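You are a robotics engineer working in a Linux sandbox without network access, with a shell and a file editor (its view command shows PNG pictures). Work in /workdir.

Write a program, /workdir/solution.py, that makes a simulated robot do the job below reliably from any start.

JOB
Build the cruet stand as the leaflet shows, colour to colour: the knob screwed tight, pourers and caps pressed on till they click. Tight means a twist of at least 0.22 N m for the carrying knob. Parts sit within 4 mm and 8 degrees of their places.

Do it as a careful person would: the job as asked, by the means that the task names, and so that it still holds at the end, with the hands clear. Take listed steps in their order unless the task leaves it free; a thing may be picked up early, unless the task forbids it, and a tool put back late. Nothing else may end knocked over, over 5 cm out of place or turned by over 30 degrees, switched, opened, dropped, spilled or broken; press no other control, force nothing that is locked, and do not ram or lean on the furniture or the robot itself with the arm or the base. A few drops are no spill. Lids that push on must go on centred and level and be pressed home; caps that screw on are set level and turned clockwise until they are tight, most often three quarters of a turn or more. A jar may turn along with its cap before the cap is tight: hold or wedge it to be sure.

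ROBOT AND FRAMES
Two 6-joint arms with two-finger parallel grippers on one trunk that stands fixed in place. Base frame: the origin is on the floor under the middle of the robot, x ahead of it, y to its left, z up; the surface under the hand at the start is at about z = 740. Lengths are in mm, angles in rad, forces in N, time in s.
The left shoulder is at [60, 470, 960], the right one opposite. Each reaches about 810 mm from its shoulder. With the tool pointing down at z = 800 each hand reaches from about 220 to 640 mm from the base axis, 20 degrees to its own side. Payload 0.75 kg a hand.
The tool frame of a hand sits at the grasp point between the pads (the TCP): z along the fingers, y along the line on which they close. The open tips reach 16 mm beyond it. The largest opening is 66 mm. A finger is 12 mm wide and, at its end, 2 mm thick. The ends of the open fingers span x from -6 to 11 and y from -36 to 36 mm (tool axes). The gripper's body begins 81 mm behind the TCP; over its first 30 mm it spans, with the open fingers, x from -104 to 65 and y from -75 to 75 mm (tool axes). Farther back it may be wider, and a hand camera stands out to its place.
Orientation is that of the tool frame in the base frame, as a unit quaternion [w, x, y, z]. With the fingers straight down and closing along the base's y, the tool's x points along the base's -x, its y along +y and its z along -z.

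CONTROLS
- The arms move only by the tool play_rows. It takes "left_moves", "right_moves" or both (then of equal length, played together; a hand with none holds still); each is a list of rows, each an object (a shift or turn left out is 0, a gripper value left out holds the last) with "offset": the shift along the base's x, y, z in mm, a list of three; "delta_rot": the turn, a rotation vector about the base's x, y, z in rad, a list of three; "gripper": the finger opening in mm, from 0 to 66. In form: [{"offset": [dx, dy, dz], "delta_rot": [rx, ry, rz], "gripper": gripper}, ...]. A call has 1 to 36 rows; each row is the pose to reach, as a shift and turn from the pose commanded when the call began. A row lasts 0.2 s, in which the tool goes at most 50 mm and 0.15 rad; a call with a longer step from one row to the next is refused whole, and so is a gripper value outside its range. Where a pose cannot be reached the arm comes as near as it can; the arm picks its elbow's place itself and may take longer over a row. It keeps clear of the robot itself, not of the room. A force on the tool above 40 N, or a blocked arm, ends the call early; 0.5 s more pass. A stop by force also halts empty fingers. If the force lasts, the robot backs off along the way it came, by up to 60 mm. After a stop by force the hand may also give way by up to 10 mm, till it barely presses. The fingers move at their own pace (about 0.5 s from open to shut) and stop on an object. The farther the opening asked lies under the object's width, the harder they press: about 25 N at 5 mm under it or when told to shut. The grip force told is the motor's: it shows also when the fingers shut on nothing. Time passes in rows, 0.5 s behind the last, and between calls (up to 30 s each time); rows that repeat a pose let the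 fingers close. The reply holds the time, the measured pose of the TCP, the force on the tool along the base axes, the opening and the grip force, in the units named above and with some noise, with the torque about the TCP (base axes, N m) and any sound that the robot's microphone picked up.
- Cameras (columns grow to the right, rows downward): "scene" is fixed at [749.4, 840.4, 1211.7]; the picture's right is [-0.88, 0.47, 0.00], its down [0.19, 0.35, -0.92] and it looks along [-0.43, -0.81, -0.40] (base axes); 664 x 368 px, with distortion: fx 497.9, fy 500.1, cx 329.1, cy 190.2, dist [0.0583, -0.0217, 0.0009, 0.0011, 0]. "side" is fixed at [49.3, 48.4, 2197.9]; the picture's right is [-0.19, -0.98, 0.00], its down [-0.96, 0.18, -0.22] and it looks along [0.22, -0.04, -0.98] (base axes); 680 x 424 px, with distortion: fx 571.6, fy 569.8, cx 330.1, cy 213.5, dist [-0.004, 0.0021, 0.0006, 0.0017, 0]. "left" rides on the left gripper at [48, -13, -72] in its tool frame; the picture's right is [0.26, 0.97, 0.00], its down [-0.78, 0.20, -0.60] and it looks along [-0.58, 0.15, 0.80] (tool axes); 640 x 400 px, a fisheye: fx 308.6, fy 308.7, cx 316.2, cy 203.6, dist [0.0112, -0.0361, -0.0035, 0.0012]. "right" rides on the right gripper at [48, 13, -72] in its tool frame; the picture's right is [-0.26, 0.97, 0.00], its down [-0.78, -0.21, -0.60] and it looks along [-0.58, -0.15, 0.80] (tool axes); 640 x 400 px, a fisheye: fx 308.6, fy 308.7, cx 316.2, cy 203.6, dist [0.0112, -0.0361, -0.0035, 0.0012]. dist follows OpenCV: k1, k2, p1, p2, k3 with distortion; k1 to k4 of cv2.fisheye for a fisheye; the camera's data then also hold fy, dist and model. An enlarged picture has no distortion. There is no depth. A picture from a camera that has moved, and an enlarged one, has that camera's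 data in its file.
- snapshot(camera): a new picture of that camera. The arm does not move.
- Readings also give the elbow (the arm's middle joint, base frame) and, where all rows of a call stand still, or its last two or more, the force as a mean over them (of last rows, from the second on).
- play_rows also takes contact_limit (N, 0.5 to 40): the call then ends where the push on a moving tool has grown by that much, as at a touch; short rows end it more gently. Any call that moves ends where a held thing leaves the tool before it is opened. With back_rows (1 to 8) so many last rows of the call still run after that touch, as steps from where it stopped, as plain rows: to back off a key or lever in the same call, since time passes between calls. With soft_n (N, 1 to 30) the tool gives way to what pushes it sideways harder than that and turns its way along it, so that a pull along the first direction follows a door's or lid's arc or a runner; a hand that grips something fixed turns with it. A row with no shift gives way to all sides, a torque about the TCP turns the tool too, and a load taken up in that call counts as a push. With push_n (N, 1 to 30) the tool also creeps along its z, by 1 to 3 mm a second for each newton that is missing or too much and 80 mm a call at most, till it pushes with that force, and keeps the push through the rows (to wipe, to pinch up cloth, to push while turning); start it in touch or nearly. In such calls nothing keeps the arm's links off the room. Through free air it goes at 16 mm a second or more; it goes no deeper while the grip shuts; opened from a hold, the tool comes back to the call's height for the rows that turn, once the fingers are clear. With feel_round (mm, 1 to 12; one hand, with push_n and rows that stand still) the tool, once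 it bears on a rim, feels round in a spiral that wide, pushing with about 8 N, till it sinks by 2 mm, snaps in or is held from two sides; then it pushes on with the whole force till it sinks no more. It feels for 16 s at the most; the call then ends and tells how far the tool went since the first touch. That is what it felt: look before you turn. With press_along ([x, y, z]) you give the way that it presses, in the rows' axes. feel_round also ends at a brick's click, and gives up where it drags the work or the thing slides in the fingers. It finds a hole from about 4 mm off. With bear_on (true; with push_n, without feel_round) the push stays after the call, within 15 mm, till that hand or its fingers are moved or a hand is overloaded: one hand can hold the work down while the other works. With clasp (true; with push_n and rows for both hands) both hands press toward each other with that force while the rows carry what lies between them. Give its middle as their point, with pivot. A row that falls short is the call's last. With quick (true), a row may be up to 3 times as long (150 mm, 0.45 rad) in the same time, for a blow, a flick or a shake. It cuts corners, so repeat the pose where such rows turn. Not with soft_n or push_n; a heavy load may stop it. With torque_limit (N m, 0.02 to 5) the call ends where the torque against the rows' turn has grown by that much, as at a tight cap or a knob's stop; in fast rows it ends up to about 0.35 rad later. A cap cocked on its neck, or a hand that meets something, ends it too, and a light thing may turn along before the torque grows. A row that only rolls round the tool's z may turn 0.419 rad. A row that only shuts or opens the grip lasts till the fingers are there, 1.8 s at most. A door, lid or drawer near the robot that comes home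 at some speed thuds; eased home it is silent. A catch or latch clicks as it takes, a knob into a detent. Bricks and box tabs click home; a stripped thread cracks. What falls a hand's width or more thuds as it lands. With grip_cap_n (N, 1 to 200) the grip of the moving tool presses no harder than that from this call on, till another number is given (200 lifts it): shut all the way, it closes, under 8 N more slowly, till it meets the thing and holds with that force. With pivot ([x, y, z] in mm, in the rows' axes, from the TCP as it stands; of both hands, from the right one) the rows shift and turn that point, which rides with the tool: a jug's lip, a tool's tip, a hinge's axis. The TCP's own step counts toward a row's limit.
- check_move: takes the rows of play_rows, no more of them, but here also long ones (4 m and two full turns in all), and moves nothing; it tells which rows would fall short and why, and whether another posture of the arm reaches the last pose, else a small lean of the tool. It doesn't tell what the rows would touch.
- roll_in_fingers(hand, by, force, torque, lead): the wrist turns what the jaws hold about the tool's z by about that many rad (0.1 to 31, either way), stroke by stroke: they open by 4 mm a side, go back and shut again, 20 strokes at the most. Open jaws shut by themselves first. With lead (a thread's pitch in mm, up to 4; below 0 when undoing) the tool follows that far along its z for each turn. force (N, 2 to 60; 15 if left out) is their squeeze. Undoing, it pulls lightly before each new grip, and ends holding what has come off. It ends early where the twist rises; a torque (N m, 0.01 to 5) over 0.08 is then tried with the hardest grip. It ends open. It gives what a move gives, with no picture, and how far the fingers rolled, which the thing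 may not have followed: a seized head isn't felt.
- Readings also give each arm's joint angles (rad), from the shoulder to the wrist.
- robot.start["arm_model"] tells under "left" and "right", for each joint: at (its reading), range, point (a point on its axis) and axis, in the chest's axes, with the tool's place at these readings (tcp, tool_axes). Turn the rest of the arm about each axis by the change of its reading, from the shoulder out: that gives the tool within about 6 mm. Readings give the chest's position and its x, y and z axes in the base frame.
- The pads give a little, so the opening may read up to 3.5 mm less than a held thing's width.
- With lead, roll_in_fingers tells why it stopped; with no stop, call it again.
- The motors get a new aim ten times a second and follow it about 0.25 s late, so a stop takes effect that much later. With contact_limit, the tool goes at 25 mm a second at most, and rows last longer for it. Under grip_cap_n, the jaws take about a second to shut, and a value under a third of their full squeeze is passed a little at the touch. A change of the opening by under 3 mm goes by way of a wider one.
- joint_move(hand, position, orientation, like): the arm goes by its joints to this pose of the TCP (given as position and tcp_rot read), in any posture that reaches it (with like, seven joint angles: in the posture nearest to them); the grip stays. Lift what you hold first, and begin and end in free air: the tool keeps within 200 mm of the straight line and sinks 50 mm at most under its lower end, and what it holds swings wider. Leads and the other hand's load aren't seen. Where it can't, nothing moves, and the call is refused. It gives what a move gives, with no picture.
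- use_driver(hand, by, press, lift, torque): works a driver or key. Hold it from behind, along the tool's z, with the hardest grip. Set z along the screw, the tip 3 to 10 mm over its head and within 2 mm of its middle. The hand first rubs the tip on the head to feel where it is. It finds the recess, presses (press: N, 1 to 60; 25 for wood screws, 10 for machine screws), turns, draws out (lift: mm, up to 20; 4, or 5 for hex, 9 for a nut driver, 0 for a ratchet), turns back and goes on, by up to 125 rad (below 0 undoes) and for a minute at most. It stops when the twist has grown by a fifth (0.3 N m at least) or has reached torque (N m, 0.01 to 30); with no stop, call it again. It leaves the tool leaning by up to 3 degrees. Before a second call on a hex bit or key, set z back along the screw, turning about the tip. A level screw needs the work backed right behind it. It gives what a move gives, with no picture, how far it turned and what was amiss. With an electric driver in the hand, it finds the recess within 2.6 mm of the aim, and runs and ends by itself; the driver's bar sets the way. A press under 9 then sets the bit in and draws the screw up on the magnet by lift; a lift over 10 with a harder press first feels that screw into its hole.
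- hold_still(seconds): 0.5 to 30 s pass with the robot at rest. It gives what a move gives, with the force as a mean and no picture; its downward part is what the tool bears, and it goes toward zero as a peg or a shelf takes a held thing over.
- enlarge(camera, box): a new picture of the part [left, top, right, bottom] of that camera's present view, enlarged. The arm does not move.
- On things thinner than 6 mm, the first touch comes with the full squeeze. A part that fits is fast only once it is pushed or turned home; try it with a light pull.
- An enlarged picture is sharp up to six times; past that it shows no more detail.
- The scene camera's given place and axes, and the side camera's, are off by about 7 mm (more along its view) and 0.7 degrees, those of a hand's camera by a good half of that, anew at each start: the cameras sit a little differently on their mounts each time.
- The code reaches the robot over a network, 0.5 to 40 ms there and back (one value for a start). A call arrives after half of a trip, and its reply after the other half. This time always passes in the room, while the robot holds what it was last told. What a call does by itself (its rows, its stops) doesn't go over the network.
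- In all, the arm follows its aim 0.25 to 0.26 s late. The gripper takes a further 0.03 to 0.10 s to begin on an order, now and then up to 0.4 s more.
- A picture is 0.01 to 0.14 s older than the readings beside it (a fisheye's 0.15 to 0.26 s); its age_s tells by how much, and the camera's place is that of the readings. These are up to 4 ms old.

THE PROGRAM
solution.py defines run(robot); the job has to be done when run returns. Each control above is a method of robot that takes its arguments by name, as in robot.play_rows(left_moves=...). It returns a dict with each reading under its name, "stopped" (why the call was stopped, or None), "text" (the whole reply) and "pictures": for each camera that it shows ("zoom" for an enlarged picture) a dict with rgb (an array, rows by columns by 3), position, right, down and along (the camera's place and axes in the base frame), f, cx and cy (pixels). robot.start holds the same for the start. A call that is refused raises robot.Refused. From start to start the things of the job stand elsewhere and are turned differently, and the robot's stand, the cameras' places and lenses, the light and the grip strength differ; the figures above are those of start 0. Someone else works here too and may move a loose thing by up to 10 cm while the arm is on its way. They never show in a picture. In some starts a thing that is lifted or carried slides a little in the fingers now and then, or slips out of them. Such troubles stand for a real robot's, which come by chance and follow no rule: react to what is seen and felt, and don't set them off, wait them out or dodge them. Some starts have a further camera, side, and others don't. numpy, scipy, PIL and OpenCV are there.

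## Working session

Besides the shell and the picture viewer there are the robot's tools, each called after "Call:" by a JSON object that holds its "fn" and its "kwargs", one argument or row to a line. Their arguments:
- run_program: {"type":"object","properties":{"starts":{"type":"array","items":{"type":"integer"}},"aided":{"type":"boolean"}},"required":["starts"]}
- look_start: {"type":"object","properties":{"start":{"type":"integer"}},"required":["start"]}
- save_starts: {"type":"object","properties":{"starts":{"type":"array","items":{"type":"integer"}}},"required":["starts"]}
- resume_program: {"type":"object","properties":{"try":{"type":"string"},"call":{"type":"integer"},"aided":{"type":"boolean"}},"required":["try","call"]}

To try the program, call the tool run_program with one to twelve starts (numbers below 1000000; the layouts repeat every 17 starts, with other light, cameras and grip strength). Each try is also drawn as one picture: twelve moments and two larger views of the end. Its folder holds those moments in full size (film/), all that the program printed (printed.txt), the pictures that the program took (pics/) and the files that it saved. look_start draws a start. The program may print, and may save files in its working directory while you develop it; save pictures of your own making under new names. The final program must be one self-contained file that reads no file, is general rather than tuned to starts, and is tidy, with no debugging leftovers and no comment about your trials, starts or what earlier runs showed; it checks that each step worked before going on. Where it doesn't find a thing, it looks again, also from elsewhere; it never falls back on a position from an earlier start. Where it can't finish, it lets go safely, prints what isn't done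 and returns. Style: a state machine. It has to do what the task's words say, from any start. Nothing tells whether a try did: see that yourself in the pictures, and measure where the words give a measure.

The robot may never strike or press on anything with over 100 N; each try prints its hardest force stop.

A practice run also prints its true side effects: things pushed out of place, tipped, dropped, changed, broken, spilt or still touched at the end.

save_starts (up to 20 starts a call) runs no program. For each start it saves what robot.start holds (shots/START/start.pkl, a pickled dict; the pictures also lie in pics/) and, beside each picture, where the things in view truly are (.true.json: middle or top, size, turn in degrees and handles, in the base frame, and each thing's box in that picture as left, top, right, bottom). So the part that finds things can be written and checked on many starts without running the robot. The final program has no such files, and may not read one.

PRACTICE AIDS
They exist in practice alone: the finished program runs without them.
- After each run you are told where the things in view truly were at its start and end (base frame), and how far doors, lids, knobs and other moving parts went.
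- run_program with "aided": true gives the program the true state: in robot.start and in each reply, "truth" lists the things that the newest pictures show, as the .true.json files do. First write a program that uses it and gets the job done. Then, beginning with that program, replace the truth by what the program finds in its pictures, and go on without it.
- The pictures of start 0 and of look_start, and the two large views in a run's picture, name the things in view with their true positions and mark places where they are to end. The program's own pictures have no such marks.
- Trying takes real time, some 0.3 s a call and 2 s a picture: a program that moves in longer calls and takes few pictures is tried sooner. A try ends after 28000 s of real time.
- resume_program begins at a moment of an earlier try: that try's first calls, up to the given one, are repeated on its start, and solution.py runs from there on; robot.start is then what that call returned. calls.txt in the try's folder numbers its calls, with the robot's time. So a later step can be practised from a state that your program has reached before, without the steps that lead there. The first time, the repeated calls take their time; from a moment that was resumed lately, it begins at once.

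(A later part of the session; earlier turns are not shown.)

```bash
cd /workdir && ls -la . src dev && wc -l src/*.py
```

```text
.:
total 40
drwxr-xr-x  8 agent agent 4096 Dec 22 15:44 .
drwxr-xr-x 22 root  root  4096 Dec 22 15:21 ..
drwxr-xr-x  4 agent agent 4096 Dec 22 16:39 dev
drwxr-xr-x  2 agent agent 4096 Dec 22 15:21 pics
drwxr-xr-x 25 agent agent 4096 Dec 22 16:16 runs
drwxr-xr-x 19 agent agent 4096 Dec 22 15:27 shots
-rw-r--r--  1 agent agent  613 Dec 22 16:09 solution.py
drwxr-xr-x  2 agent agent 4096 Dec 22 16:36 src
drwxr-xr-x  3 agent agent 4096 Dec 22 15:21 start0

dev:
total 248696
drwxr-xr-x 4 agent agent      4096 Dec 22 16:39 .
drwxr-xr-x 8 agent agent      4096 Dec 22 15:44 ..
drwxr-xr-x 2 agent agent      4096 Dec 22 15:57 __pycache__
-rw-r--r-- 1 agent agent   2666908 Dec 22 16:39 a.png
-rw-r--r-- 1 agent agent   1519906 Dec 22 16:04 b.png
-rw-r--r-- 1 agent agent  75052008 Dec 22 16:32 cols.pkl
-rw-r--r-- 1 agent agent  38849600 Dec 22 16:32 cols2.pkl
-rw-r--r-- 1 agent agent      2725 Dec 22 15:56 exp_geo.py
-rw-r--r-- 1 agent agent       613 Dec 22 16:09 exp_survey.py
-rw-r--r-- 1 agent agent      2477 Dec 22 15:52 fit2.py
-rw-r--r-- 1 agent agent      3904 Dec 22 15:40 fitm.py
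-rw-r--r-- 1 agent agent       429 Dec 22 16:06 g6.py
-rw-r--r-- 1 agent agent      1156 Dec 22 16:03 geo1.py
-rw-r--r-- 1 agent agent      2034 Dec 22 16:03 geo2.py
-rw-r--r-- 1 agent agent 123674656 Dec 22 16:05 geo6.pkl
-rw-r--r-- 1 agent agent      1796 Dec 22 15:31 kin.py
-rw-r--r-- 1 agent agent      1691 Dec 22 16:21 lib.py
-rw-r--r-- 1 agent agent   3112314 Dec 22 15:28 m_scene0.png
-rw-r--r-- 1 agent agent   2787271 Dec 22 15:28 m_scene1.png
-rw-r--r-- 1 agent agent   3563569 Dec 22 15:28 m_side0.png
-rw-r--r-- 1 agent agent   3269119 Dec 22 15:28 m_side1.png
-rw-r--r-- 1 agent agent       821 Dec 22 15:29 mont.py
-rw-r--r-- 1 agent agent      1406 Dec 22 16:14 order_survey.py
-rw-r--r-- 1 agent agent      3547 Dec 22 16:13 pick_survey.py
-rw-r--r-- 1 agent agent       591 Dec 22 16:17 prep_sv.py
-rw-r--r-- 1 agent agent      1408 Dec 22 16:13 s1.txt
-rw-r--r-- 1 agent agent      1407 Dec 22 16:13 s2.txt
-rw-r--r-- 1 agent agent      5798 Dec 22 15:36 sfm.py
-rw-r--r-- 1 agent agent      1840 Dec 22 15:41 stiff.py
drwxr-xr-x 2 agent agent      4096 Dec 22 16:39 sv
-rw-r--r-- 1 agent agent      1013 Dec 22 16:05 t1.py
-rw-r--r-- 1 agent agent       334 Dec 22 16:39 t10.py
-rw-r--r-- 1 agent agent       662 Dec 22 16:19 t2.py
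-rw-r--r-- 1 agent agent       652 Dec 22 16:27 t3.py
-rw-r--r-- 1 agent agent      1079 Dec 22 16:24 t4.py
-rw-r--r-- 1 agent agent      1474 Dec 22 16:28 t5.py
-rw-r--r-- 1 agent agent      2568 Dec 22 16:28 t6.py
-rw-r--r-- 1 agent agent      1201 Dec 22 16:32 t7.py
-rw-r--r-- 1 agent agent      1493 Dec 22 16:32 t8.py
-rw-r--r-- 1 agent agent      1083 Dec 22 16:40 t9.py
-rw-r--r-- 1 agent agent      1543 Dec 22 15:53 tcal.py
-rw-r--r-- 1 agent agent       275 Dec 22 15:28 truth.py

src:
total 80
drwxr-xr-x 2 agent agent  4096 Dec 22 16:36 .
drwxr-xr-x 8 agent agent  4096 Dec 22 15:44 ..
-rw-r--r-- 1 agent agent  2518 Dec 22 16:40 a_head.py
-rw-r--r-- 1 agent agent  5428 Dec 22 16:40 b_arm.py
-rw-r--r-- 1 agent agent 11173 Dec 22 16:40 b_shapes.py
-rw-r--r-- 1 agent agent  3340 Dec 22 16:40 b_zparts.py
-rw-r--r-- 1 agent agent  9809 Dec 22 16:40 c_view.py
-rw-r--r-- 1 agent agent  5852 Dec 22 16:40 c_zfit.py
-rw-r--r-- 1 agent agent  3487 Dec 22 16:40 d_rig.py
-rw-r--r-- 1 agent agent 11572 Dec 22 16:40 e_find.py
-rw-r--r-- 1 agent agent  4211 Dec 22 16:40 f_scene.py
  105 src/a_head.py
  115 src/b_arm.py
  240 src/b_shapes.py
   67 src/b_zparts.py
  197 src/c_view.py
  104 src/c_zfit.py
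   79 src/d_rig.py
  214 src/e_find.py
   81 src/f_scene.py
 1202 total
```

```bash
cd /workdir && cat src/a_head.py src/b_arm.py src/b_shapes.py
```

```text
"""Builds the cruet stand with two arms, by the pictures of the two hand cameras."""

import itertools
from dataclasses import dataclass, field
from functools import cached_property, lru_cache

import cv2
import numpy as np
from scipy import fft, ndimage, sparse
from scipy.spatial import ConvexHull, cKDTree
from scipy.spatial.transform import Rotation

# --------------------------------------------------------------------------- geometry

TABLE_Z = 740.0
UP = np.array([0.0, 0.0, 1.0])


def dot(a, b):
    return np.einsum("...i,...i->...", a, b)


def norm(v):
    return np.sqrt(dot(v, v))


def unit(v):
    return v / (norm(v)[..., None] + 1e-12)


def cross(a, b):
    a, b, next_, last = np.asarray(a), np.asarray(b), (1, 2, 0), (2, 0, 1)
    return a.take(next_, -1) * b.take(last, -1) - a.take(last, -1) * b.take(next_, -1)


def rot_x(a):
    c, s = np.cos(a), np.sin(a)
    return np.array([[1, 0, 0], [0, c, -s], [0, s, c]])


def rot_y(a):
    c, s = np.cos(a), np.sin(a)
    return np.array([[c, 0, s], [0, 1, 0], [-s, 0, c]])


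def rot_z(a):
    c, s = np.cos(a), np.sin(a)
    return np.array([[c, -s, 0], [s, c, 0], [0, 0, 1]])


def rot_of(vector):
    return cv2.Rodrigues(np.array(vector, float))[0]


def vector_of(rot):
    return Rotation.from_matrix(rot).as_rotvec()


def rot_between(a, b):
    """The smallest turn that takes the direction a to the direction b."""
    axis = cross(a, b)
    if norm(axis) < 1e-9:
        return np.eye(3) if np.dot(a, b) > 0 else rot_x(np.pi)
    return rot_of(unit(axis) * np.arctan2(norm(axis), np.dot(a, b)))


def angle_between(a, b):
    return np.arctan2(norm(cross(a, b)), np.dot(a, b))


def frame(position=(0, 0, 0), rot=None):
    pose = np.eye(4)
    pose[:3, 3] = position
    if rot is not None:
        pose[:3, :3] = rot
    return pose


def inverse(pose):
    return frame(-pose[:3, 3] @ pose[:3, :3], pose[:3, :3].T)


def apply(pose, points):
    return np.asarray(points) @ pose[:3, :3].T + pose[:3, 3]


def shifted(pose, offset):
    return frame(pose[:3, 3] + offset, pose[:3, :3])


def turned(pose, rot, about):
    """The pose after a turn (base axes) about a point."""
    return frame(about + rot @ (pose[:3, 3] - about), rot @ pose[:3, :3])


def skew(v):
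    """Cross-product matrices of a stack of vectors."""
    return cross(np.eye(3), v[..., None, :])


def ring(radius, z, count):
    a = (np.arange(count) + 0.5) * 2 * np.pi / count
    return np.c_[radius * np.cos(a), radius * np.sin(a), np.full(count, float(z))]


# --------------------------------------------------------------------------- the arms

UPPER_ARM, FOREARM, HAND_LENGTH = 305.86, 300.03, 199.76
UPPER_ARM_RISE = 1.375
WRIST_TO_TOOL = np.array([[0.0, 0, 1], [0, 1, 0], [-1, 0, 0]])
JOINT_LOW = np.array([-3.0, -1.75, 0.45, -3.0, 0.25, -3.0])
JOINT_HIGH = np.array([3.0, 1.19, 3.0, 3.0, 2.15, 3.0])
JOINT_PLAY = np.array([4.2, 12.0, 10.0, 3.4, 2.5, 7.5]) * 1e-3  # rad of aim lost to friction
JOINT_SAG = np.array([[0, 0, 0], [18.5, 7.5, 2], [0, 10, 5], [0, 0, 11], [0, 0, 5], [0, 0, 0]]) * 1e-3
OPEN = 66.0


def tool_rot(heading, lean, flipped=False):
    """Tool axes with level jaws; the fingers lean from straight down toward the heading."""
    upright = np.diag([1.0, -1.0, -1.0] if flipped else [-1.0, 1.0, -1.0])
    return rot_z(heading) @ rot_y(-lean) @ upright


def camera_pose(picture):
    axes = np.array([picture["right"], picture["down"], picture["along"]], float).T
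    return frame(picture["position"], Rotation.from_matrix(axes).as_matrix())


class Linkage:
    """Kinematics of one arm, in terms of its joint readings."""

    def __init__(self, shoulder):
        self.shoulder = np.array(shoulder, float)
        self.footing = np.eye(3)  # how the arm's foot is tilted
        self.offsets = np.zeros(6)  # true joint angles minus their readings

    def chain(self, q):
        """Elbow, wrist, the six joint axes and the tool's pose."""
        q = q + self.offsets
        waist = self.footing @ rot_z(q[0])
        elbow = self.shoulder + waist @ rot_y(q[1] - UPPER_ARM_RISE)[:, 0] * UPPER_ARM
        forearm = waist @ rot_y(q[1] + q[2] - np.pi / 2) @ rot_x(q[3])
        wrist = elbow + forearm[:, 0] * FOREARM
        hand = forearm @ rot_y(q[4]) @ rot_x(q[5])
        axes = np.array([waist[:, 2], waist[:, 1], waist[:, 1],
                         forearm[:, 0], forearm[:, 1], hand[:, 0]])
        return elbow, wrist, axes, frame(wrist + hand[:, 0] * HAND_LENGTH, hand @ WRIST_TO_TOOL)

    def fk(self, q):
        return self.chain(q)[3]

    def jacobian(self, q, point=None):
        """Shift and turn of a point that rides with the tool, for each joint."""
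        elbow, wrist, axes, tool = self.chain(q)
        pivots = np.array([self.shoulder, self.shoulder, elbow, wrist, wrist, wrist])
        point = tool[:3, 3] if point is None else point
        return np.c_[cross(axes, point - pivots), axes].T

    def ik(self, tool):
        """Joint readings for a tool pose, or None where it is out of comfortable reach."""
        wrist = (tool[:3, 3] - tool[:3, 2] * HAND_LENGTH - self.shoulder) @ self.footing
        span = np.sqrt(wrist @ wrist)
        if not 150 < span < UPPER_ARM + FOREARM:
            return None
        heading, rise = np.arctan2(wrist[1], wrist[0]), np.arcsin(wrist[2] / span)
        upper = np.arccos((UPPER_ARM**2 + span**2 - FOREARM**2) / (2 * UPPER_ARM * span))
        lower = np.arccos((FOREARM**2 + span**2 - UPPER_ARM**2) / (2 * FOREARM * span))
        shoulder = UPPER_ARM_RISE - rise - upper
        m = (self.footing @ rot_z(heading) @ rot_y(lower - rise)).T @ tool[:3, :3] @ WRIST_TO_TOOL.T
        q = np.array([heading, shoulder, np.pi / 2 - shoulder - rise + lower,
                      np.arctan2(m[1, 0], -m[2, 0]), np.arccos(min(1.0, max(-1.0, m[0, 0]))),
                      np.arctan2(m[0, 1], m[0, 2])]) - self.offsets
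        return q if (q > JOINT_LOW).all() and (q < JOINT_HIGH).all() else None

    def sag(self, q):
        """How far the arm's weight pulls each joint from its aim."""
        elbow, wrist, axes, tool = self.chain(q)
        links = unit(np.array([elbow - self.shoulder, wrist - elbow, tool[:3, 2]]))
        return (axes @ cross(links, -UP).T * JOINT_SAG).sum(1)


class Arm(Linkage):
    """An arm as it truly is, with its camera and its last known state."""

    def __init__(self, name, start):
        self.name = name
        self.side = 1 if name == "left" else -1
        super().__init__([60.0, 470.0 * self.side, 960.0])
        self.told = Linkage(self.shoulder)  # the arm as its controller takes it to be
        self.signs = np.array([-self.side, 1, 1, -self.side, 1, -self.side])
        self.read(start)
        self.aim = self.q - self.sag(self.q)
        self.lens = start["pictures"][name]
        self.told_mount = inverse(self.told.fk(self.q)) @ camera_pose(self.lens)
        self.mount_error = np.eye(4)
        self.gain = np.ones(3)  # the camera's white balance
        self.held = None

    def read(self, reply):
        """Blend the coarse joint readings with the finer reading of the tool's pose."""
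        coarse = np.delete(reply[self.name + "_joint angles"], 2) * self.signs
        tool = self.told.fk(coarse)
        rot = Rotation.from_quat(np.roll(reply[self.name + "_tcp_rot"], -1)).as_matrix()
        miss = np.r_[reply[self.name + "_position"] - tool[:3, 3], vector_of(rot @ tool[:3, :3].T)]
        weight = np.array([5.0] * 3 + [1500.0] * 3)
        jac = self.told.jacobian(coarse) * weight[:, None]
        self.q = coarse + np.linalg.solve(jac.T @ jac + np.eye(6) * 1800.0**2,
                                          jac.T @ (miss * weight))
        self.opening = reply[self.name + "_opening"]
        self.grip_force = reply[self.name + "_gripper_force"]

    @property
    def tool(self):
        return self.fk(self.q)

    @property
    def mount(self):
        return self.told_mount @ self.mount_error


# --------------------------------------------------------------------------- solids

FAR = 45.0  # distances beyond this do not matter
CREASE = 0.35  # weight of an inner edge, beside 1 for an outline


class Lathe:
    """A turned solid. Its profile of (radius, height) runs out along the foot, up and back in."""

    GRID = 0.5

    def __init__(self, profile, colour, at=(0, 0), weight=1.0):
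        self.colour, self.weight = colour, weight
        self.at = np.r_[at, 0.0]
        self.starts = np.array(profile, float)
        self.steps = np.roll(self.starts, -1, 0) - self.starts
        self.normals = unit(self.steps[:, ::-1] * [1, -1])
        (_, foot), (radius, top) = self.starts.min(0), self.starts.max(0)
        self.low, self.high = self.at + [-radius, -radius, foot], self.at + [radius, radius, top]
        self.real = self.starts[:, 0] + self.steps[:, 0] / 2 > 0
        self.convex = dot(np.roll(self.normals, 1, 0), self.steps) < 0
        faces = np.c_[self.starts, self.steps, self.normals, dot(self.normals, self.starts)]
        self.faces = faces[self.real].T[..., None]

    @cached_property
    def depth_table(self):
        corners = (self.starts + [FAR, FAR - self.low[2]]) / self.GRID
        inside = np.zeros((corners.max(0)[::-1] + FAR / self.GRID).astype(int), np.uint8)
        cv2.fillPoly(inside, [np.round(corners).astype(np.int32)], 1)
        table = ndimage.distance_transform_edt(1 - inside) - ndimage.distance_transform_edt(inside)
        return table[:, int(FAR / self.GRID):] * self.GRID

    def distance(self, points):
        table = self.depth_table
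        column = np.hypot(points[:, 0] - self.at[0], points[:, 1] - self.at[1]) / self.GRID + 0.5
        row = (points[:, 2] - self.low[2] + FAR) / self.GRID + 0.5
        return table[np.clip(row.astype(int), 0, len(table) - 1),
                     np.minimum(column.astype(int), table.shape[1] - 1)]

    def hides(self, points, eye):
        """Which of the points have this solid between them and the eye."""
        (x, y, z), (dx, dy, dz) = (points - self.at).T, unit(eye - points).T
        r0, z0, dr, dh, out, up, level = self.faces
        level = level - up * z
        a = out**2 * (dx * dx + dy * dy) - (up * dz) ** 2 + 1e-12
        b = out**2 * (dx * x + dy * y) + level * up * dz
        root = np.sqrt(np.maximum(b * b - a * (out**2 * (x * x + y * y) - level**2), 0))
        t = np.array([-b - root, -b + root]) / a
        r, h = np.sqrt((x + t * dx) ** 2 + (y + t * dy) ** 2) - r0, z + t * dz - z0
        share = (r * dr + h * dh) / (dr * dr + dh * dh)
        on_face = (abs(r * out + h * up) < 1e-3) & (abs(share - 0.5) <= 0.5)
        return (on_face & (t > 0.8) & (t < norm(eye - points))).any((0, 1))

    @lru_cache(maxsize=None)
    def rim_points(self, spacing):
        """Points along the rims: their corner of the profile, spoke, place and outward way."""
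        counts = np.where(self.starts[:, 0] > 0, 8 + 2 * np.pi * self.starts[:, 0] // spacing, 0)
        k = np.repeat(np.arange(len(counts)), counts.astype(int))
        spokes = np.vstack([ring(1, 0, int(n)) for n in counts if n])
        way = self.normals[k - 1] + self.normals[k]
        return (k, spokes, self.at + spokes * self.starts[k, :1] + UP * self.starts[k, 1:],
                spokes * way[:, :1] + UP * way[:, 1:])

    def edges(self, eye, spacing):
        """Points of the rims and limbs that face the eye: place, tangent, outward way, weight."""
        k, spokes, points, ways = self.rim_points(2 ** (round(2 * np.log2(spacing)) / 2))
        eye = eye - self.at
        out, up = self.normals.T
        level, sight = dot(self.normals, self.starts) - up * eye[2], spokes @ eye
        before, after = sight * out[k - 1] > level[k - 1], sight * out[k] > level[k]
        weights = np.where(before & after, CREASE, (before | after) & self.convex[k])
        reach = level / (out * norm(eye[:2]) + 1e-12)
        counts = (norm(self.steps) / spacing + 0.5).astype(int) * (self.real & (abs(reach) < 1))
        i = np.repeat(np.arange(len(counts)), 2 * counts)
        number = np.arange(len(i)) - 2 * (np.cumsum(counts) - counts)[i]
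        spots = self.starts[i] + self.steps[i] * ((number // 2 + 0.5) / counts[i])[:, None]
        turn = np.arctan2(eye[1], eye[0]) + np.arccos(reach[i]) * (number % 2 * 2 - 1)
        limbs, keep = np.array([np.cos(turn), np.sin(turn), 0 * turn]).T, weights > 0
        return (np.concatenate([points[keep], self.at + limbs * spots[:, :1] + UP * spots[:, 1:]]),
                cross(UP, np.concatenate([spokes[keep], limbs])),
                np.concatenate([ways[keep], limbs * out[i, None] + UP * up[i, None]]),
                np.concatenate([weights[keep], np.ones(len(i))]))

    def skin(self, spacing):
        spots = [start + step * t for start, step in zip(self.starts, self.steps)
                 for t in np.arange(0, 1, spacing / norm(step))]
        return self.at + np.vstack([ring(r, z, 1 + int(2 * np.pi * r / spacing)) for r, z in spots])


class Block:
    """A convex solid, given by its corners."""

    def __init__(self, corners, colour=None, weight=1.0):
        self.colour, self.weight = colour, weight
        self.corners = np.array(corners, float)
        self.low, self.high = self.corners.min(0), self.corners.max(0)
        self.hull = ConvexHull(self.corners)
        self.planes = np.unique(self.hull.equations.round(6), axis=0)

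    @classmethod
    def box(cls, xs, ys, zs, colour=None, weight=1.0):
        return cls(list(itertools.product(xs, ys, zs)), colour, weight)

    def distance(self, points):
        return (points @ self.planes[:, :3].T + self.planes[:, 3]).max(1)

    def hides(self, points, eye):
        here = points @ self.planes[:, :3].T + self.planes[:, 3]
        rise = (eye - points) @ self.planes[:, :3].T + 1e-9
        enter = np.where(rise < 0, -here / rise, 0).max(1).clip(0)
        leave = np.where(rise > 0, -here / rise, 1).min(1).clip(None, 1)
        return (leave - enter) * norm(eye - points) > 0.5

    @lru_cache(maxsize=None)
    def rim_points(self, spacing):
        """Points along the sharp edges: place, tangent and the planes of the two faces."""
        faces, rows = self.hull.equations, []
        for i, neighbours in enumerate(self.hull.neighbors):
            for corner, j in enumerate(neighbours):
                if i < j and faces[i, :3] @ faces[j, :3] < 0.5:
                    a, b = self.corners[np.delete(self.hull.simplices[i], corner)]
                    n = 1 + int(norm(b - a) / spacing)
                    rows += [np.r_[a + (b - a) * (k + 0.5) / n, unit(b - a), faces[i], faces[j]]
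                             for k in range(n)]
        return np.hsplit(np.array(rows), [3, 6, 10])

    def edges(self, eye, spacing):
        points, tangents, one, two = self.rim_points(2 ** (round(2 * np.log2(spacing)) / 2))
        facing = sum(face[:, :3] @ eye + face[:, 3] > 0 for face in (one, two))
        keep = facing > 0
        return points[keep], tangents[keep], (one + two)[keep, :3], np.where(facing[keep] > 1, CREASE, 1)

    def skin(self, spacing):
        points = [self.corners]
        for face in self.corners[self.hull.simplices]:
            n = 1 + int(2 * norm(face - np.roll(face, 1, 0)).max() / spacing)
            i, j = np.triu_indices(n + 1)
            points.append(np.c_[i, j - i, n - j] @ face / n)
        points = np.vstack(points)
        keep = np.unique(np.floor(points / spacing), axis=0, return_index=True)[1]
        return np.vstack([self.corners, points[keep]])


@dataclass(eq=False)
class Body:
    """Solids that move as one."""

    pieces: list
    pose: np.ndarray = None

    @cached_property
    def bounds(self):
        return (np.min([p.low for p in self.pieces], 0), np.max([p.high for p in self.pieces], 0))

    @cached_property
    def radius(self):
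        return norm(self.bounds[1] - self.bounds[0]) / 2

    @cached_property
    def skin(self):
        return np.vstack([piece.skin(5.0) for piece in self.pieces])

    @property
    def height(self):
        return self.bounds[1][2]

    @property
    def foot(self):
        return self.pose[:3, 3]

    @property
    def axis(self):
        return self.pose[:3, 2]

    @property
    def middle(self):
        return apply(self.pose, (self.bounds[0] + self.bounds[1]) / 2)

    def gap(self, points, limit=FAR):
        """The distance of the nearest of these points, or the limit if that is less."""
        local = (points - self.foot) @ self.pose[:3, :3]
        local = local[((local > self.bounds[0] - limit) & (local < self.bounds[1] + limit)).all(1)]
        if not len(local):
            return limit
        return min(limit, *(piece.distance(local).min() for piece in self.pieces))

    def hides(self, points, eye):
        hidden = np.zeros(len(points), bool)
        points, eye = (points - self.foot) @ self.pose[:3, :3], (eye - self.foot) @ self.pose[:3, :3]
        sight = unit(points - eye)
        for piece in self.pieces:
            if piece.colour != "glass":
                toward, size = (piece.low + piece.high) / 2 - eye, piece.high - piece.low
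                near = toward @ toward - (sight @ toward) ** 2 < size @ size / 4
                if near.any():
                    hidden[near] |= piece.hides(points[near], eye)
        return hidden

    def may_hide(self, other, eye):
        own, aim = self.middle - eye, other.middle - eye
        share = min(1.0, max(0.0, own @ aim / (aim @ aim)))
        return norm(own - share * aim) < self.radius + share * other.radius


# Sections of a finger: z, least and most x, and its two faces measured from the pad.
FINGER = [(15.5, -2.5, 9, 0, 2), (0, -7, 12, 1, 9), (-30, -19.5, 19.5, 3, 23),
          (-52, -27, 28.5, 4.5, 27.5), (-75, -23, 23, 5, 31)]
PAD = np.array([3.0, 0.0, 6.0])  # middle of the pads, in the tool frame


@lru_cache(maxsize=None)
def finger_blocks(opening):
    return [Block([(x, side * (opening / 2 + y), z) for z, *row in FINGER
                   for x in row[:2] for y in row[2:]]) for side in (-1, 1)]


@lru_cache(maxsize=None)
def palm_blocks(side):
    """The rail, the motor, the bracket, the wrist and, last, the camera."""
    bracket = [(-104, -96), (-116, -119), (-75, -139), (-38, -136), (-38, -120)]
    return [Block.box((-30, 26), (-77, 77), (-100, -73)),
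            Block.box((-42, 20), (-28, 28), (-137, -85)),
            Block([(x, y, z) for x, z in bracket for y in (-28, 28)]),
            Block(np.vstack([ring(42, -137, 8), ring(42, -228, 8)])),
            Block.box((26, 65), (-25 * side, -2 * side), (-93, -69))]


@lru_cache(maxsize=None)
def hand_skin(side, opening):
    tips = [block.skin(3.0) for block in finger_blocks(0)]
    fingers = np.vstack([np.vstack([tip[tip[:, 2] > -12], block.skin(6.0)]) + [0, s * opening / 2, 0]
                         for s, tip, block in zip((-1, 1), tips, finger_blocks(0))])
    return np.vstack([fingers] + [block.skin(11.0) for block in palm_blocks(side)])


def hand_body(arm, tool, opening):
    """The hand as something that blocks a view."""
    return Body(finger_blocks(round(opening)) + palm_blocks(arm.side)[:-1], tool)
```

```bash
cd /workdir && cat src/b_zparts.py src/c_view.py
```

```text
# --------------------------------------------------------------------------- the parts

COLOURS = ("green", "yellow", "red", "blue")  # the seats, counter-clockwise from the stand's x
LIQUIDS = {"green": "olive", "yellow": "yellow", "red": "red", "blue": "yellow"}
SEAT_SPOTS = dict(zip(COLOURS, [(60, 0), (0, 60), (-60, 0), (0, -60)]))
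DECK_Z, SEAT_Z, ROD_TOP = 18.0, 18.3, 166.0
TRAY_HEIGHT = 8.0


def tube(inner, outer, foot, top):
    return [(inner, foot), (outer, foot), (outer, top), (inner, top)]


@lru_cache(maxsize=None)
def pieces_of(kind, colour=None):
    """The solids of a part. Its origin is the middle of its foot, its axis z."""
    if kind == "stand":
        deck = [(0, 0), (94.9, 0), (94.9, 16), (93.3, DECK_Z), (0, DECK_Z)]
        rod = [(0, DECK_Z), (3.9, DECK_Z), (3.9, ROD_TOP - 1.2), (2.9, ROD_TOP), (0, ROD_TOP)]
        seat = [(0, DECK_Z), (28.3, DECK_Z), (28.3, 30), (26.3, 30), (25.1, 28.3), (25.1, SEAT_Z),
                (0, SEAT_Z)]
        return [Lathe(deck, "slate"), Lathe(rod, "steel"),
                *[Lathe(seat, name, spot) for name, spot in SEAT_SPOTS.items()]]
    if kind == "cruet":
        glass = [(0, 0), (22, 0), (23.9, 2), (23.9, 82), (11.9, 102), (11.9, 125), (8.5, 125),
                 (8.5, 102), (0, 102)]
        return [Lathe(glass, "glass", weight=0.5), Lathe(tube(23.9, 24.1, 19, 69), colour),
                Lathe(tube(0, 21, 5.4, 79.6), LIQUIDS[colour])]
    if kind == "guard":
        spoke = Block.box((9, 42), (-4.5, 4.5), (0, 3.2))
        return [Lathe(tube(4.8, 10.4, 0, 16), "steel"),
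                *[Lathe(tube(13.6, 18.9, 0, 4), "steel", spot) for spot in SEAT_SPOTS.values()],
                *[Block(spoke.corners @ rot_z(k * np.pi / 2), "steel") for k in range(4)]]
    if kind == "pourer":
        plug = [(0, 0), (6.6, 0), (8.2, 2), (8.2, 14), (13.4, 14), (13.4, 25), (12, 27), (0, 27)]
        spout = [(0, 27), (3.4, 27), (3.4, 54.5), (2.4, 56), (0, 56)]
        return [Lathe(plug, colour), Lathe(spout, "steel")]
    if kind == "knob":
        return [Lathe([(0, 0), (10.9, 0), (10.9, 22), (7.9, 26), (7.9, 40), (16.9, 47.5),
                       (16.9, 64), (12.9, 68), (0, 68)], "walnut")]
    if kind == "cap":
        return [Lathe([(3.7, 0), (6.9, 0), (6.9, 17), (6.2, 18), (0, 18), (0, 14), (3.7, 14)], colour)]
    if kind == "tray":
        cups = [Lathe(tube(0, 11, 8, 24), None, (-55, y), 0.3) for y in (-90, -30, 30, 90)]
        pegs = [Lathe(tube(0, 3.5, 8, 15), None, (-115, y), 0.3) for y in (-90, -30, 30, 90)]
        posts = [Lathe(tube(0, 3.5, 8, 18), None, (-105, y), 0.3) for y in (0, -70)]
        return [Block.box((-150, 150), (-130, 130), (0, TRAY_HEIGHT)),
                *(cups + pegs if colour == "grey" else posts)]
    if kind == "washer":
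        return [Lathe(tube(4.5, 11.9, 0, 2), "yellow")]
    return [Lathe(tube(4.9, 9.9, 0, 103) if kind == "column" else tube(4.9, 13.1, 0, 12), "beech")]


class Part(Body):
    """A thing on the table, as the program believes it to be."""

    def __init__(self, kind, colour=None, pose=None):
        super().__init__(pieces_of(kind, colour), pose)
        self.kind, self.colour = kind, colour

    def __str__(self):
        return f"{self.colour} {self.kind}" if self.colour else self.kind

    def at(self, pose):
        return Part(self.kind, self.colour, pose)


# --------------------------------------------------------------------------- pictures


TABLE_COLOUR = np.array([180.0, 152.0, 116.0])
# Ranges of log(red / green), log(green / blue) and log brightness.
TINTS = {"red": [(0.5, 9), (-0.2, 0.45), (0, 9)],
         "green": [(-9, -0.13), (0.25, 9), (0, 9)],
         "yellow": [(0.1, 0.36), (0.58, 9), (0, 9)],
         "blue": [(-9, -0.13), (-9, -0.15), (0, 9)],
         "olive": [(-0.13, 0.09), (0.45, 9), (0, 9)],
         "beech": [(0.23, 0.46), (0.27, 0.64), (4.3, 9)],
         "walnut": [(0.18, 0.48), (0.06, 0.43), (3.4, 4.8)],
         "slate": [(-0.13, 0.13), (-0.15, 0.2), (3.5, 4.7)]}


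def likeness(rgb, *colours):
    """From 0 to 1, how much the pixels look like each of these colours."""
    red, green, blue = np.log(np.moveaxis(rgb, -1, 0) + 12, dtype=np.float32, order="C")
    traits = red - green, green - blue, np.maximum(np.maximum(red, green), blue)
    return [np.minimum.reduce([np.minimum(trait - low, high - trait) / soft + 0.5 for trait, (low, high), soft
                               in zip(traits, TINTS[colour], (0.08, 0.15, 0.3))]).clip(0, 1)
            for colour in colours]


class View:
    """An enlarged (pinhole) picture of a hand camera."""

    other_hand = ()

    def __init__(self, arm, picture):
        self.arm = arm
        self.rgb = np.ascontiguousarray(picture["rgb"])
        self.f = picture["f"]
        self.centre = np.array([picture["cx"], picture["cy"]]) - 0.5
        self.told_pose = camera_pose(picture)
        self.q = arm.q.copy()
        self.opening = arm.opening
        self.relocate()

    def relocate(self):
        """Work out the camera's true pose by the arm's present calibration."""
        arm = self.arm
        correction = arm.fk(self.q) @ inverse(arm.told.fk(self.q))
        self.pose = correction @ self.told_pose @ arm.mount_error
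        self.eye = self.pose[:3, 3]
        self.tool = self.pose @ inverse(arm.mount)
        self.__dict__.pop("clear_mask", None)

    def project(self, points):
        """Pixels and depths of base-frame points."""
        local = (points - self.eye) @ self.pose[:3, :3]
        depth = np.maximum(local[..., 2], 1e-3)
        return local[..., :2] * (self.f / depth)[..., None] + self.centre, depth

    @cached_property
    def clear_mask(self):
        """The pixels that the camera's own fingers leave free."""
        mask = np.ones(self.rgb.shape[:2], np.uint8)
        for finger in finger_blocks(round(self.opening)):
            pixels = self.project(apply(self.tool, finger.corners[finger.corners[:, 2] > -60]))[0]
            cv2.fillConvexPoly(mask, cv2.convexHull(pixels.clip(-9000, 9000).astype(np.int32)), 0)
        return cv2.erode(mask, np.ones((11, 11)))

    @property
    def hands(self):
        return [hand_body(self.arm, self.tool, self.opening), *self.other_hand]

    @property
    def blur(self):
        """The size of the finest detail, in pixels."""
        return max(1.0, self.f / 1400)

    @cached_property
    def pyramid(self):
        return list(itertools.accumulate(range(4), lambda rgb, _: cv2.pyrDown(rgb), initial=self.rgb))

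    def sample(self, pixels, step):
        """The colours at these pixels, smoothed to suit samples that far apart."""
        level = int(np.clip(np.log2(step) + 0.7, 0, 4))
        return cv2.remap(self.pyramid[level], (pixels / 2**level).astype(np.float32), None,
                         cv2.INTER_LINEAR, borderMode=cv2.BORDER_REPLICATE).astype(np.float32)

    def rays(self, pixels):
        local = np.c_[(pixels - self.centre) / self.f, np.ones(len(pixels))]
        return unit(local) @ self.pose[:3, :3].T


def fisheye_pixels(lens, local):
    """Where camera-frame points fall in the plain picture of a hand camera."""
    theta = np.arctan2(norm(local[:, :2]), local[:, 2])
    bent = theta * (1 + sum(k * theta ** (2 * i + 2) for i, k in enumerate(lens["dist"])))
    return unit(local[:, :2]) * bent[:, None] * lens["f"] + [lens["cx"], lens["cy"]]


# --------------------------------------------------------------------------- calibration

# Expected size of an arm's errors: joint offsets, camera shift and turn, foot shift and turn.
ERROR_SPREAD = np.repeat([0.02, 0.05, 4.0, 0.005, 1.5, 0.006], 3)


def feature_tracks(views):
    """Points seen in several views: arrays of view number, point number, pixel and weight."""
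    sift = cv2.SIFT_create(2000, contrastThreshold=0.008, enable_precise_upscale=True)
    pixels, sizes, descriptors = [], [], []
    for view in views:
        grey = cv2.cvtColor(view.rgb, cv2.COLOR_RGB2GRAY)
        lit = cv2.erode((grey > 0.45 * np.percentile(grey, 80)).astype(np.uint8), np.ones((15, 15)))
        keys, found = sift.detectAndCompute(grey, lit | cv2.erode(view.clear_mask, np.ones((90, 90))))
        pixels.append(np.array([k.pt for k in keys]))
        sizes.append(np.array([k.size for k in keys]))
        descriptors.append(np.sqrt(found / found.sum(1, keepdims=True)))
    first = np.r_[0, np.cumsum([len(p) for p in pixels])]
    links = []
    for i, j in itertools.combinations(range(len(views)), 2):
        alike = descriptors[i] @ descriptors[j].T
        a, b = np.arange(len(alike)), alike.argmax(1)
        best, mutual = alike[a, b], alike.argmax(0)[b] == a
        alike[a, b] = 0
        good = mutual & (1 - best < 0.64 * (1 - alike.max(1)))
        if good.sum() < 25:
            continue
        a, b = a[good], b[good]
        _, agree = cv2.findEssentialMat((pixels[i][a] - views[i].centre) / views[i].f,
                                        (pixels[j][b] - views[j].centre) / views[j].f,
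                                        np.eye(3), cv2.USAC_FAST, 0.999, 1 / views[i].f)
        if agree is not None and agree.sum() >= 20:
            links.append(np.c_[a + first[i], b + first[j]][agree.ravel() > 0])
    links = np.vstack(links)
    graph = sparse.coo_matrix((np.ones(len(links)), links.T), shape=(first[-1],) * 2)
    track = sparse.csgraph.connected_components(graph, directed=False)[1]
    seen_in = np.repeat(np.arange(len(views)), np.diff(first))
    length = np.bincount(track)
    distinct = np.bincount(np.unique(np.c_[track, seen_in], axis=0)[:, 0])
    keep = ((length >= 3) & (length == distinct))[track]
    return (seen_in[keep], np.unique(track[keep], return_inverse=True)[1],
            np.vstack(pixels)[keep], 1 / np.maximum(1, np.concatenate(sizes)[keep] / 4))


def sum_by(index, values):
    total = np.zeros((index.max() + 1,) + values.shape[1:])
    np.add.at(total, index, values)
    return total


def calibrate(arms, views):
    """Bundle adjustment of the joint offsets and camera mounts. Returns the error in pixels."""
    seen_in, track, pixels, trust = feature_tracks(views)
    focal = np.array([v.f for v in views])[seen_in]
    plane = (pixels - np.array([v.centre for v in views])[seen_in]) / focal[:, None]
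    prior = np.tile(ERROR_SPREAD, len(arms)) ** -2.0
    unknowns = np.zeros(len(prior))
    for tolerance in (30, 20, 10, 5, 3, 2, 2, 1, 1, 0.5, 0.5, 0.5, 0.5):
        effects = np.zeros((len(views), 6, len(unknowns)))
        for arm, own in zip(arms, unknowns.reshape(len(arms), -1)):
            arm.offsets, arm.mount_error = own[:6].copy(), frame(own[6:9], rot_of(own[9:12]))
            arm.shoulder, arm.footing = arm.told.shoulder + own[12:15], rot_of(own[15:])
        for view, effect in zip(views, effects):
            view.relocate()
            own = np.hsplit(effect, len(arms))[arms.index(view.arm)]
            own[:, :6] = view.arm.jacobian(view.q, view.eye)
            own[:3, 6:9] = own[3:, 9:12] = view.pose[:3, :3]
            own[:, 12:] = np.eye(6)
            own[:3, 15:] = -skew(view.eye - view.arm.shoulder)
        poses = np.array([v.pose for v in views])[seen_in]
        rots, eyes = poses[:, :3, :3], poses[:, :3, 3]
        if tolerance > 2:
            rays = np.einsum("nij,nj->ni", rots, unit(np.c_[plane, np.ones(len(plane))]))
            across = np.eye(3) * (1 + 1e-9) - rays[:, :, None] * rays[:, None]
            points = np.linalg.solve(sum_by(track, across),
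                                     sum_by(track, across @ eyes[..., None]))[..., 0]
        sight = points[track] - eyes
        local = np.einsum("nji,nj->ni", rots, sight)
        depth = np.maximum(local[:, 2], 50)
        miss = (plane - local[:, :2] / depth[:, None]) * (focal * trust)[:, None]
        weight = (local[:, 2] > 50) / np.sqrt(1 + (norm(miss) / tolerance) ** 2) / 0.4
        lens = np.zeros((len(depth), 2, 3))
        lens[:, 0, 0] = lens[:, 1, 1] = 1
        lens[:, :, 2] = -local[:, :2] / depth[:, None]
        by_point = lens @ rots.swapaxes(1, 2) * (focal * trust * weight / depth)[:, None, None]
        by_arm = np.concatenate([-by_point, by_point @ skew(sight)], 2) @ effects[seen_in]
        rows = np.concatenate([by_arm, (miss * weight[:, None])[..., None]], 2)
        coupling = sum_by(track, by_point.swapaxes(1, 2) @ rows)
        firmness = sum_by(track, by_point.swapaxes(1, 2) @ by_point) + 1e-5 * np.eye(3)
        if tolerance <= 2:  # points near the table's height are drawn to it
            height = points[:, 2] - TABLE_Z
            pull = 2.0 * np.exp(-0.5 * (height / (2 * tolerance)) ** 2)
            firmness[:, 2, 2] += pull
            coupling[:, 2, -1] -= pull * height
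        response = np.linalg.solve(firmness, coupling)
        normal = np.einsum("nki,nkj->ij", rows, rows) - np.einsum("nki,nkj->ij", coupling, response)
        step = np.linalg.solve(normal[:-1, :-1] + np.diag(prior), normal[:-1, -1] - prior * unknowns)
        unknowns += step
        points = points + np.clip(response @ np.r_[-step, 1], -100, 100)
    calibrate.dbg = points, np.linalg.inv(normal[:-1, :-1] + np.diag(prior)), unknowns  # DEV
    return np.median(norm(miss))
```

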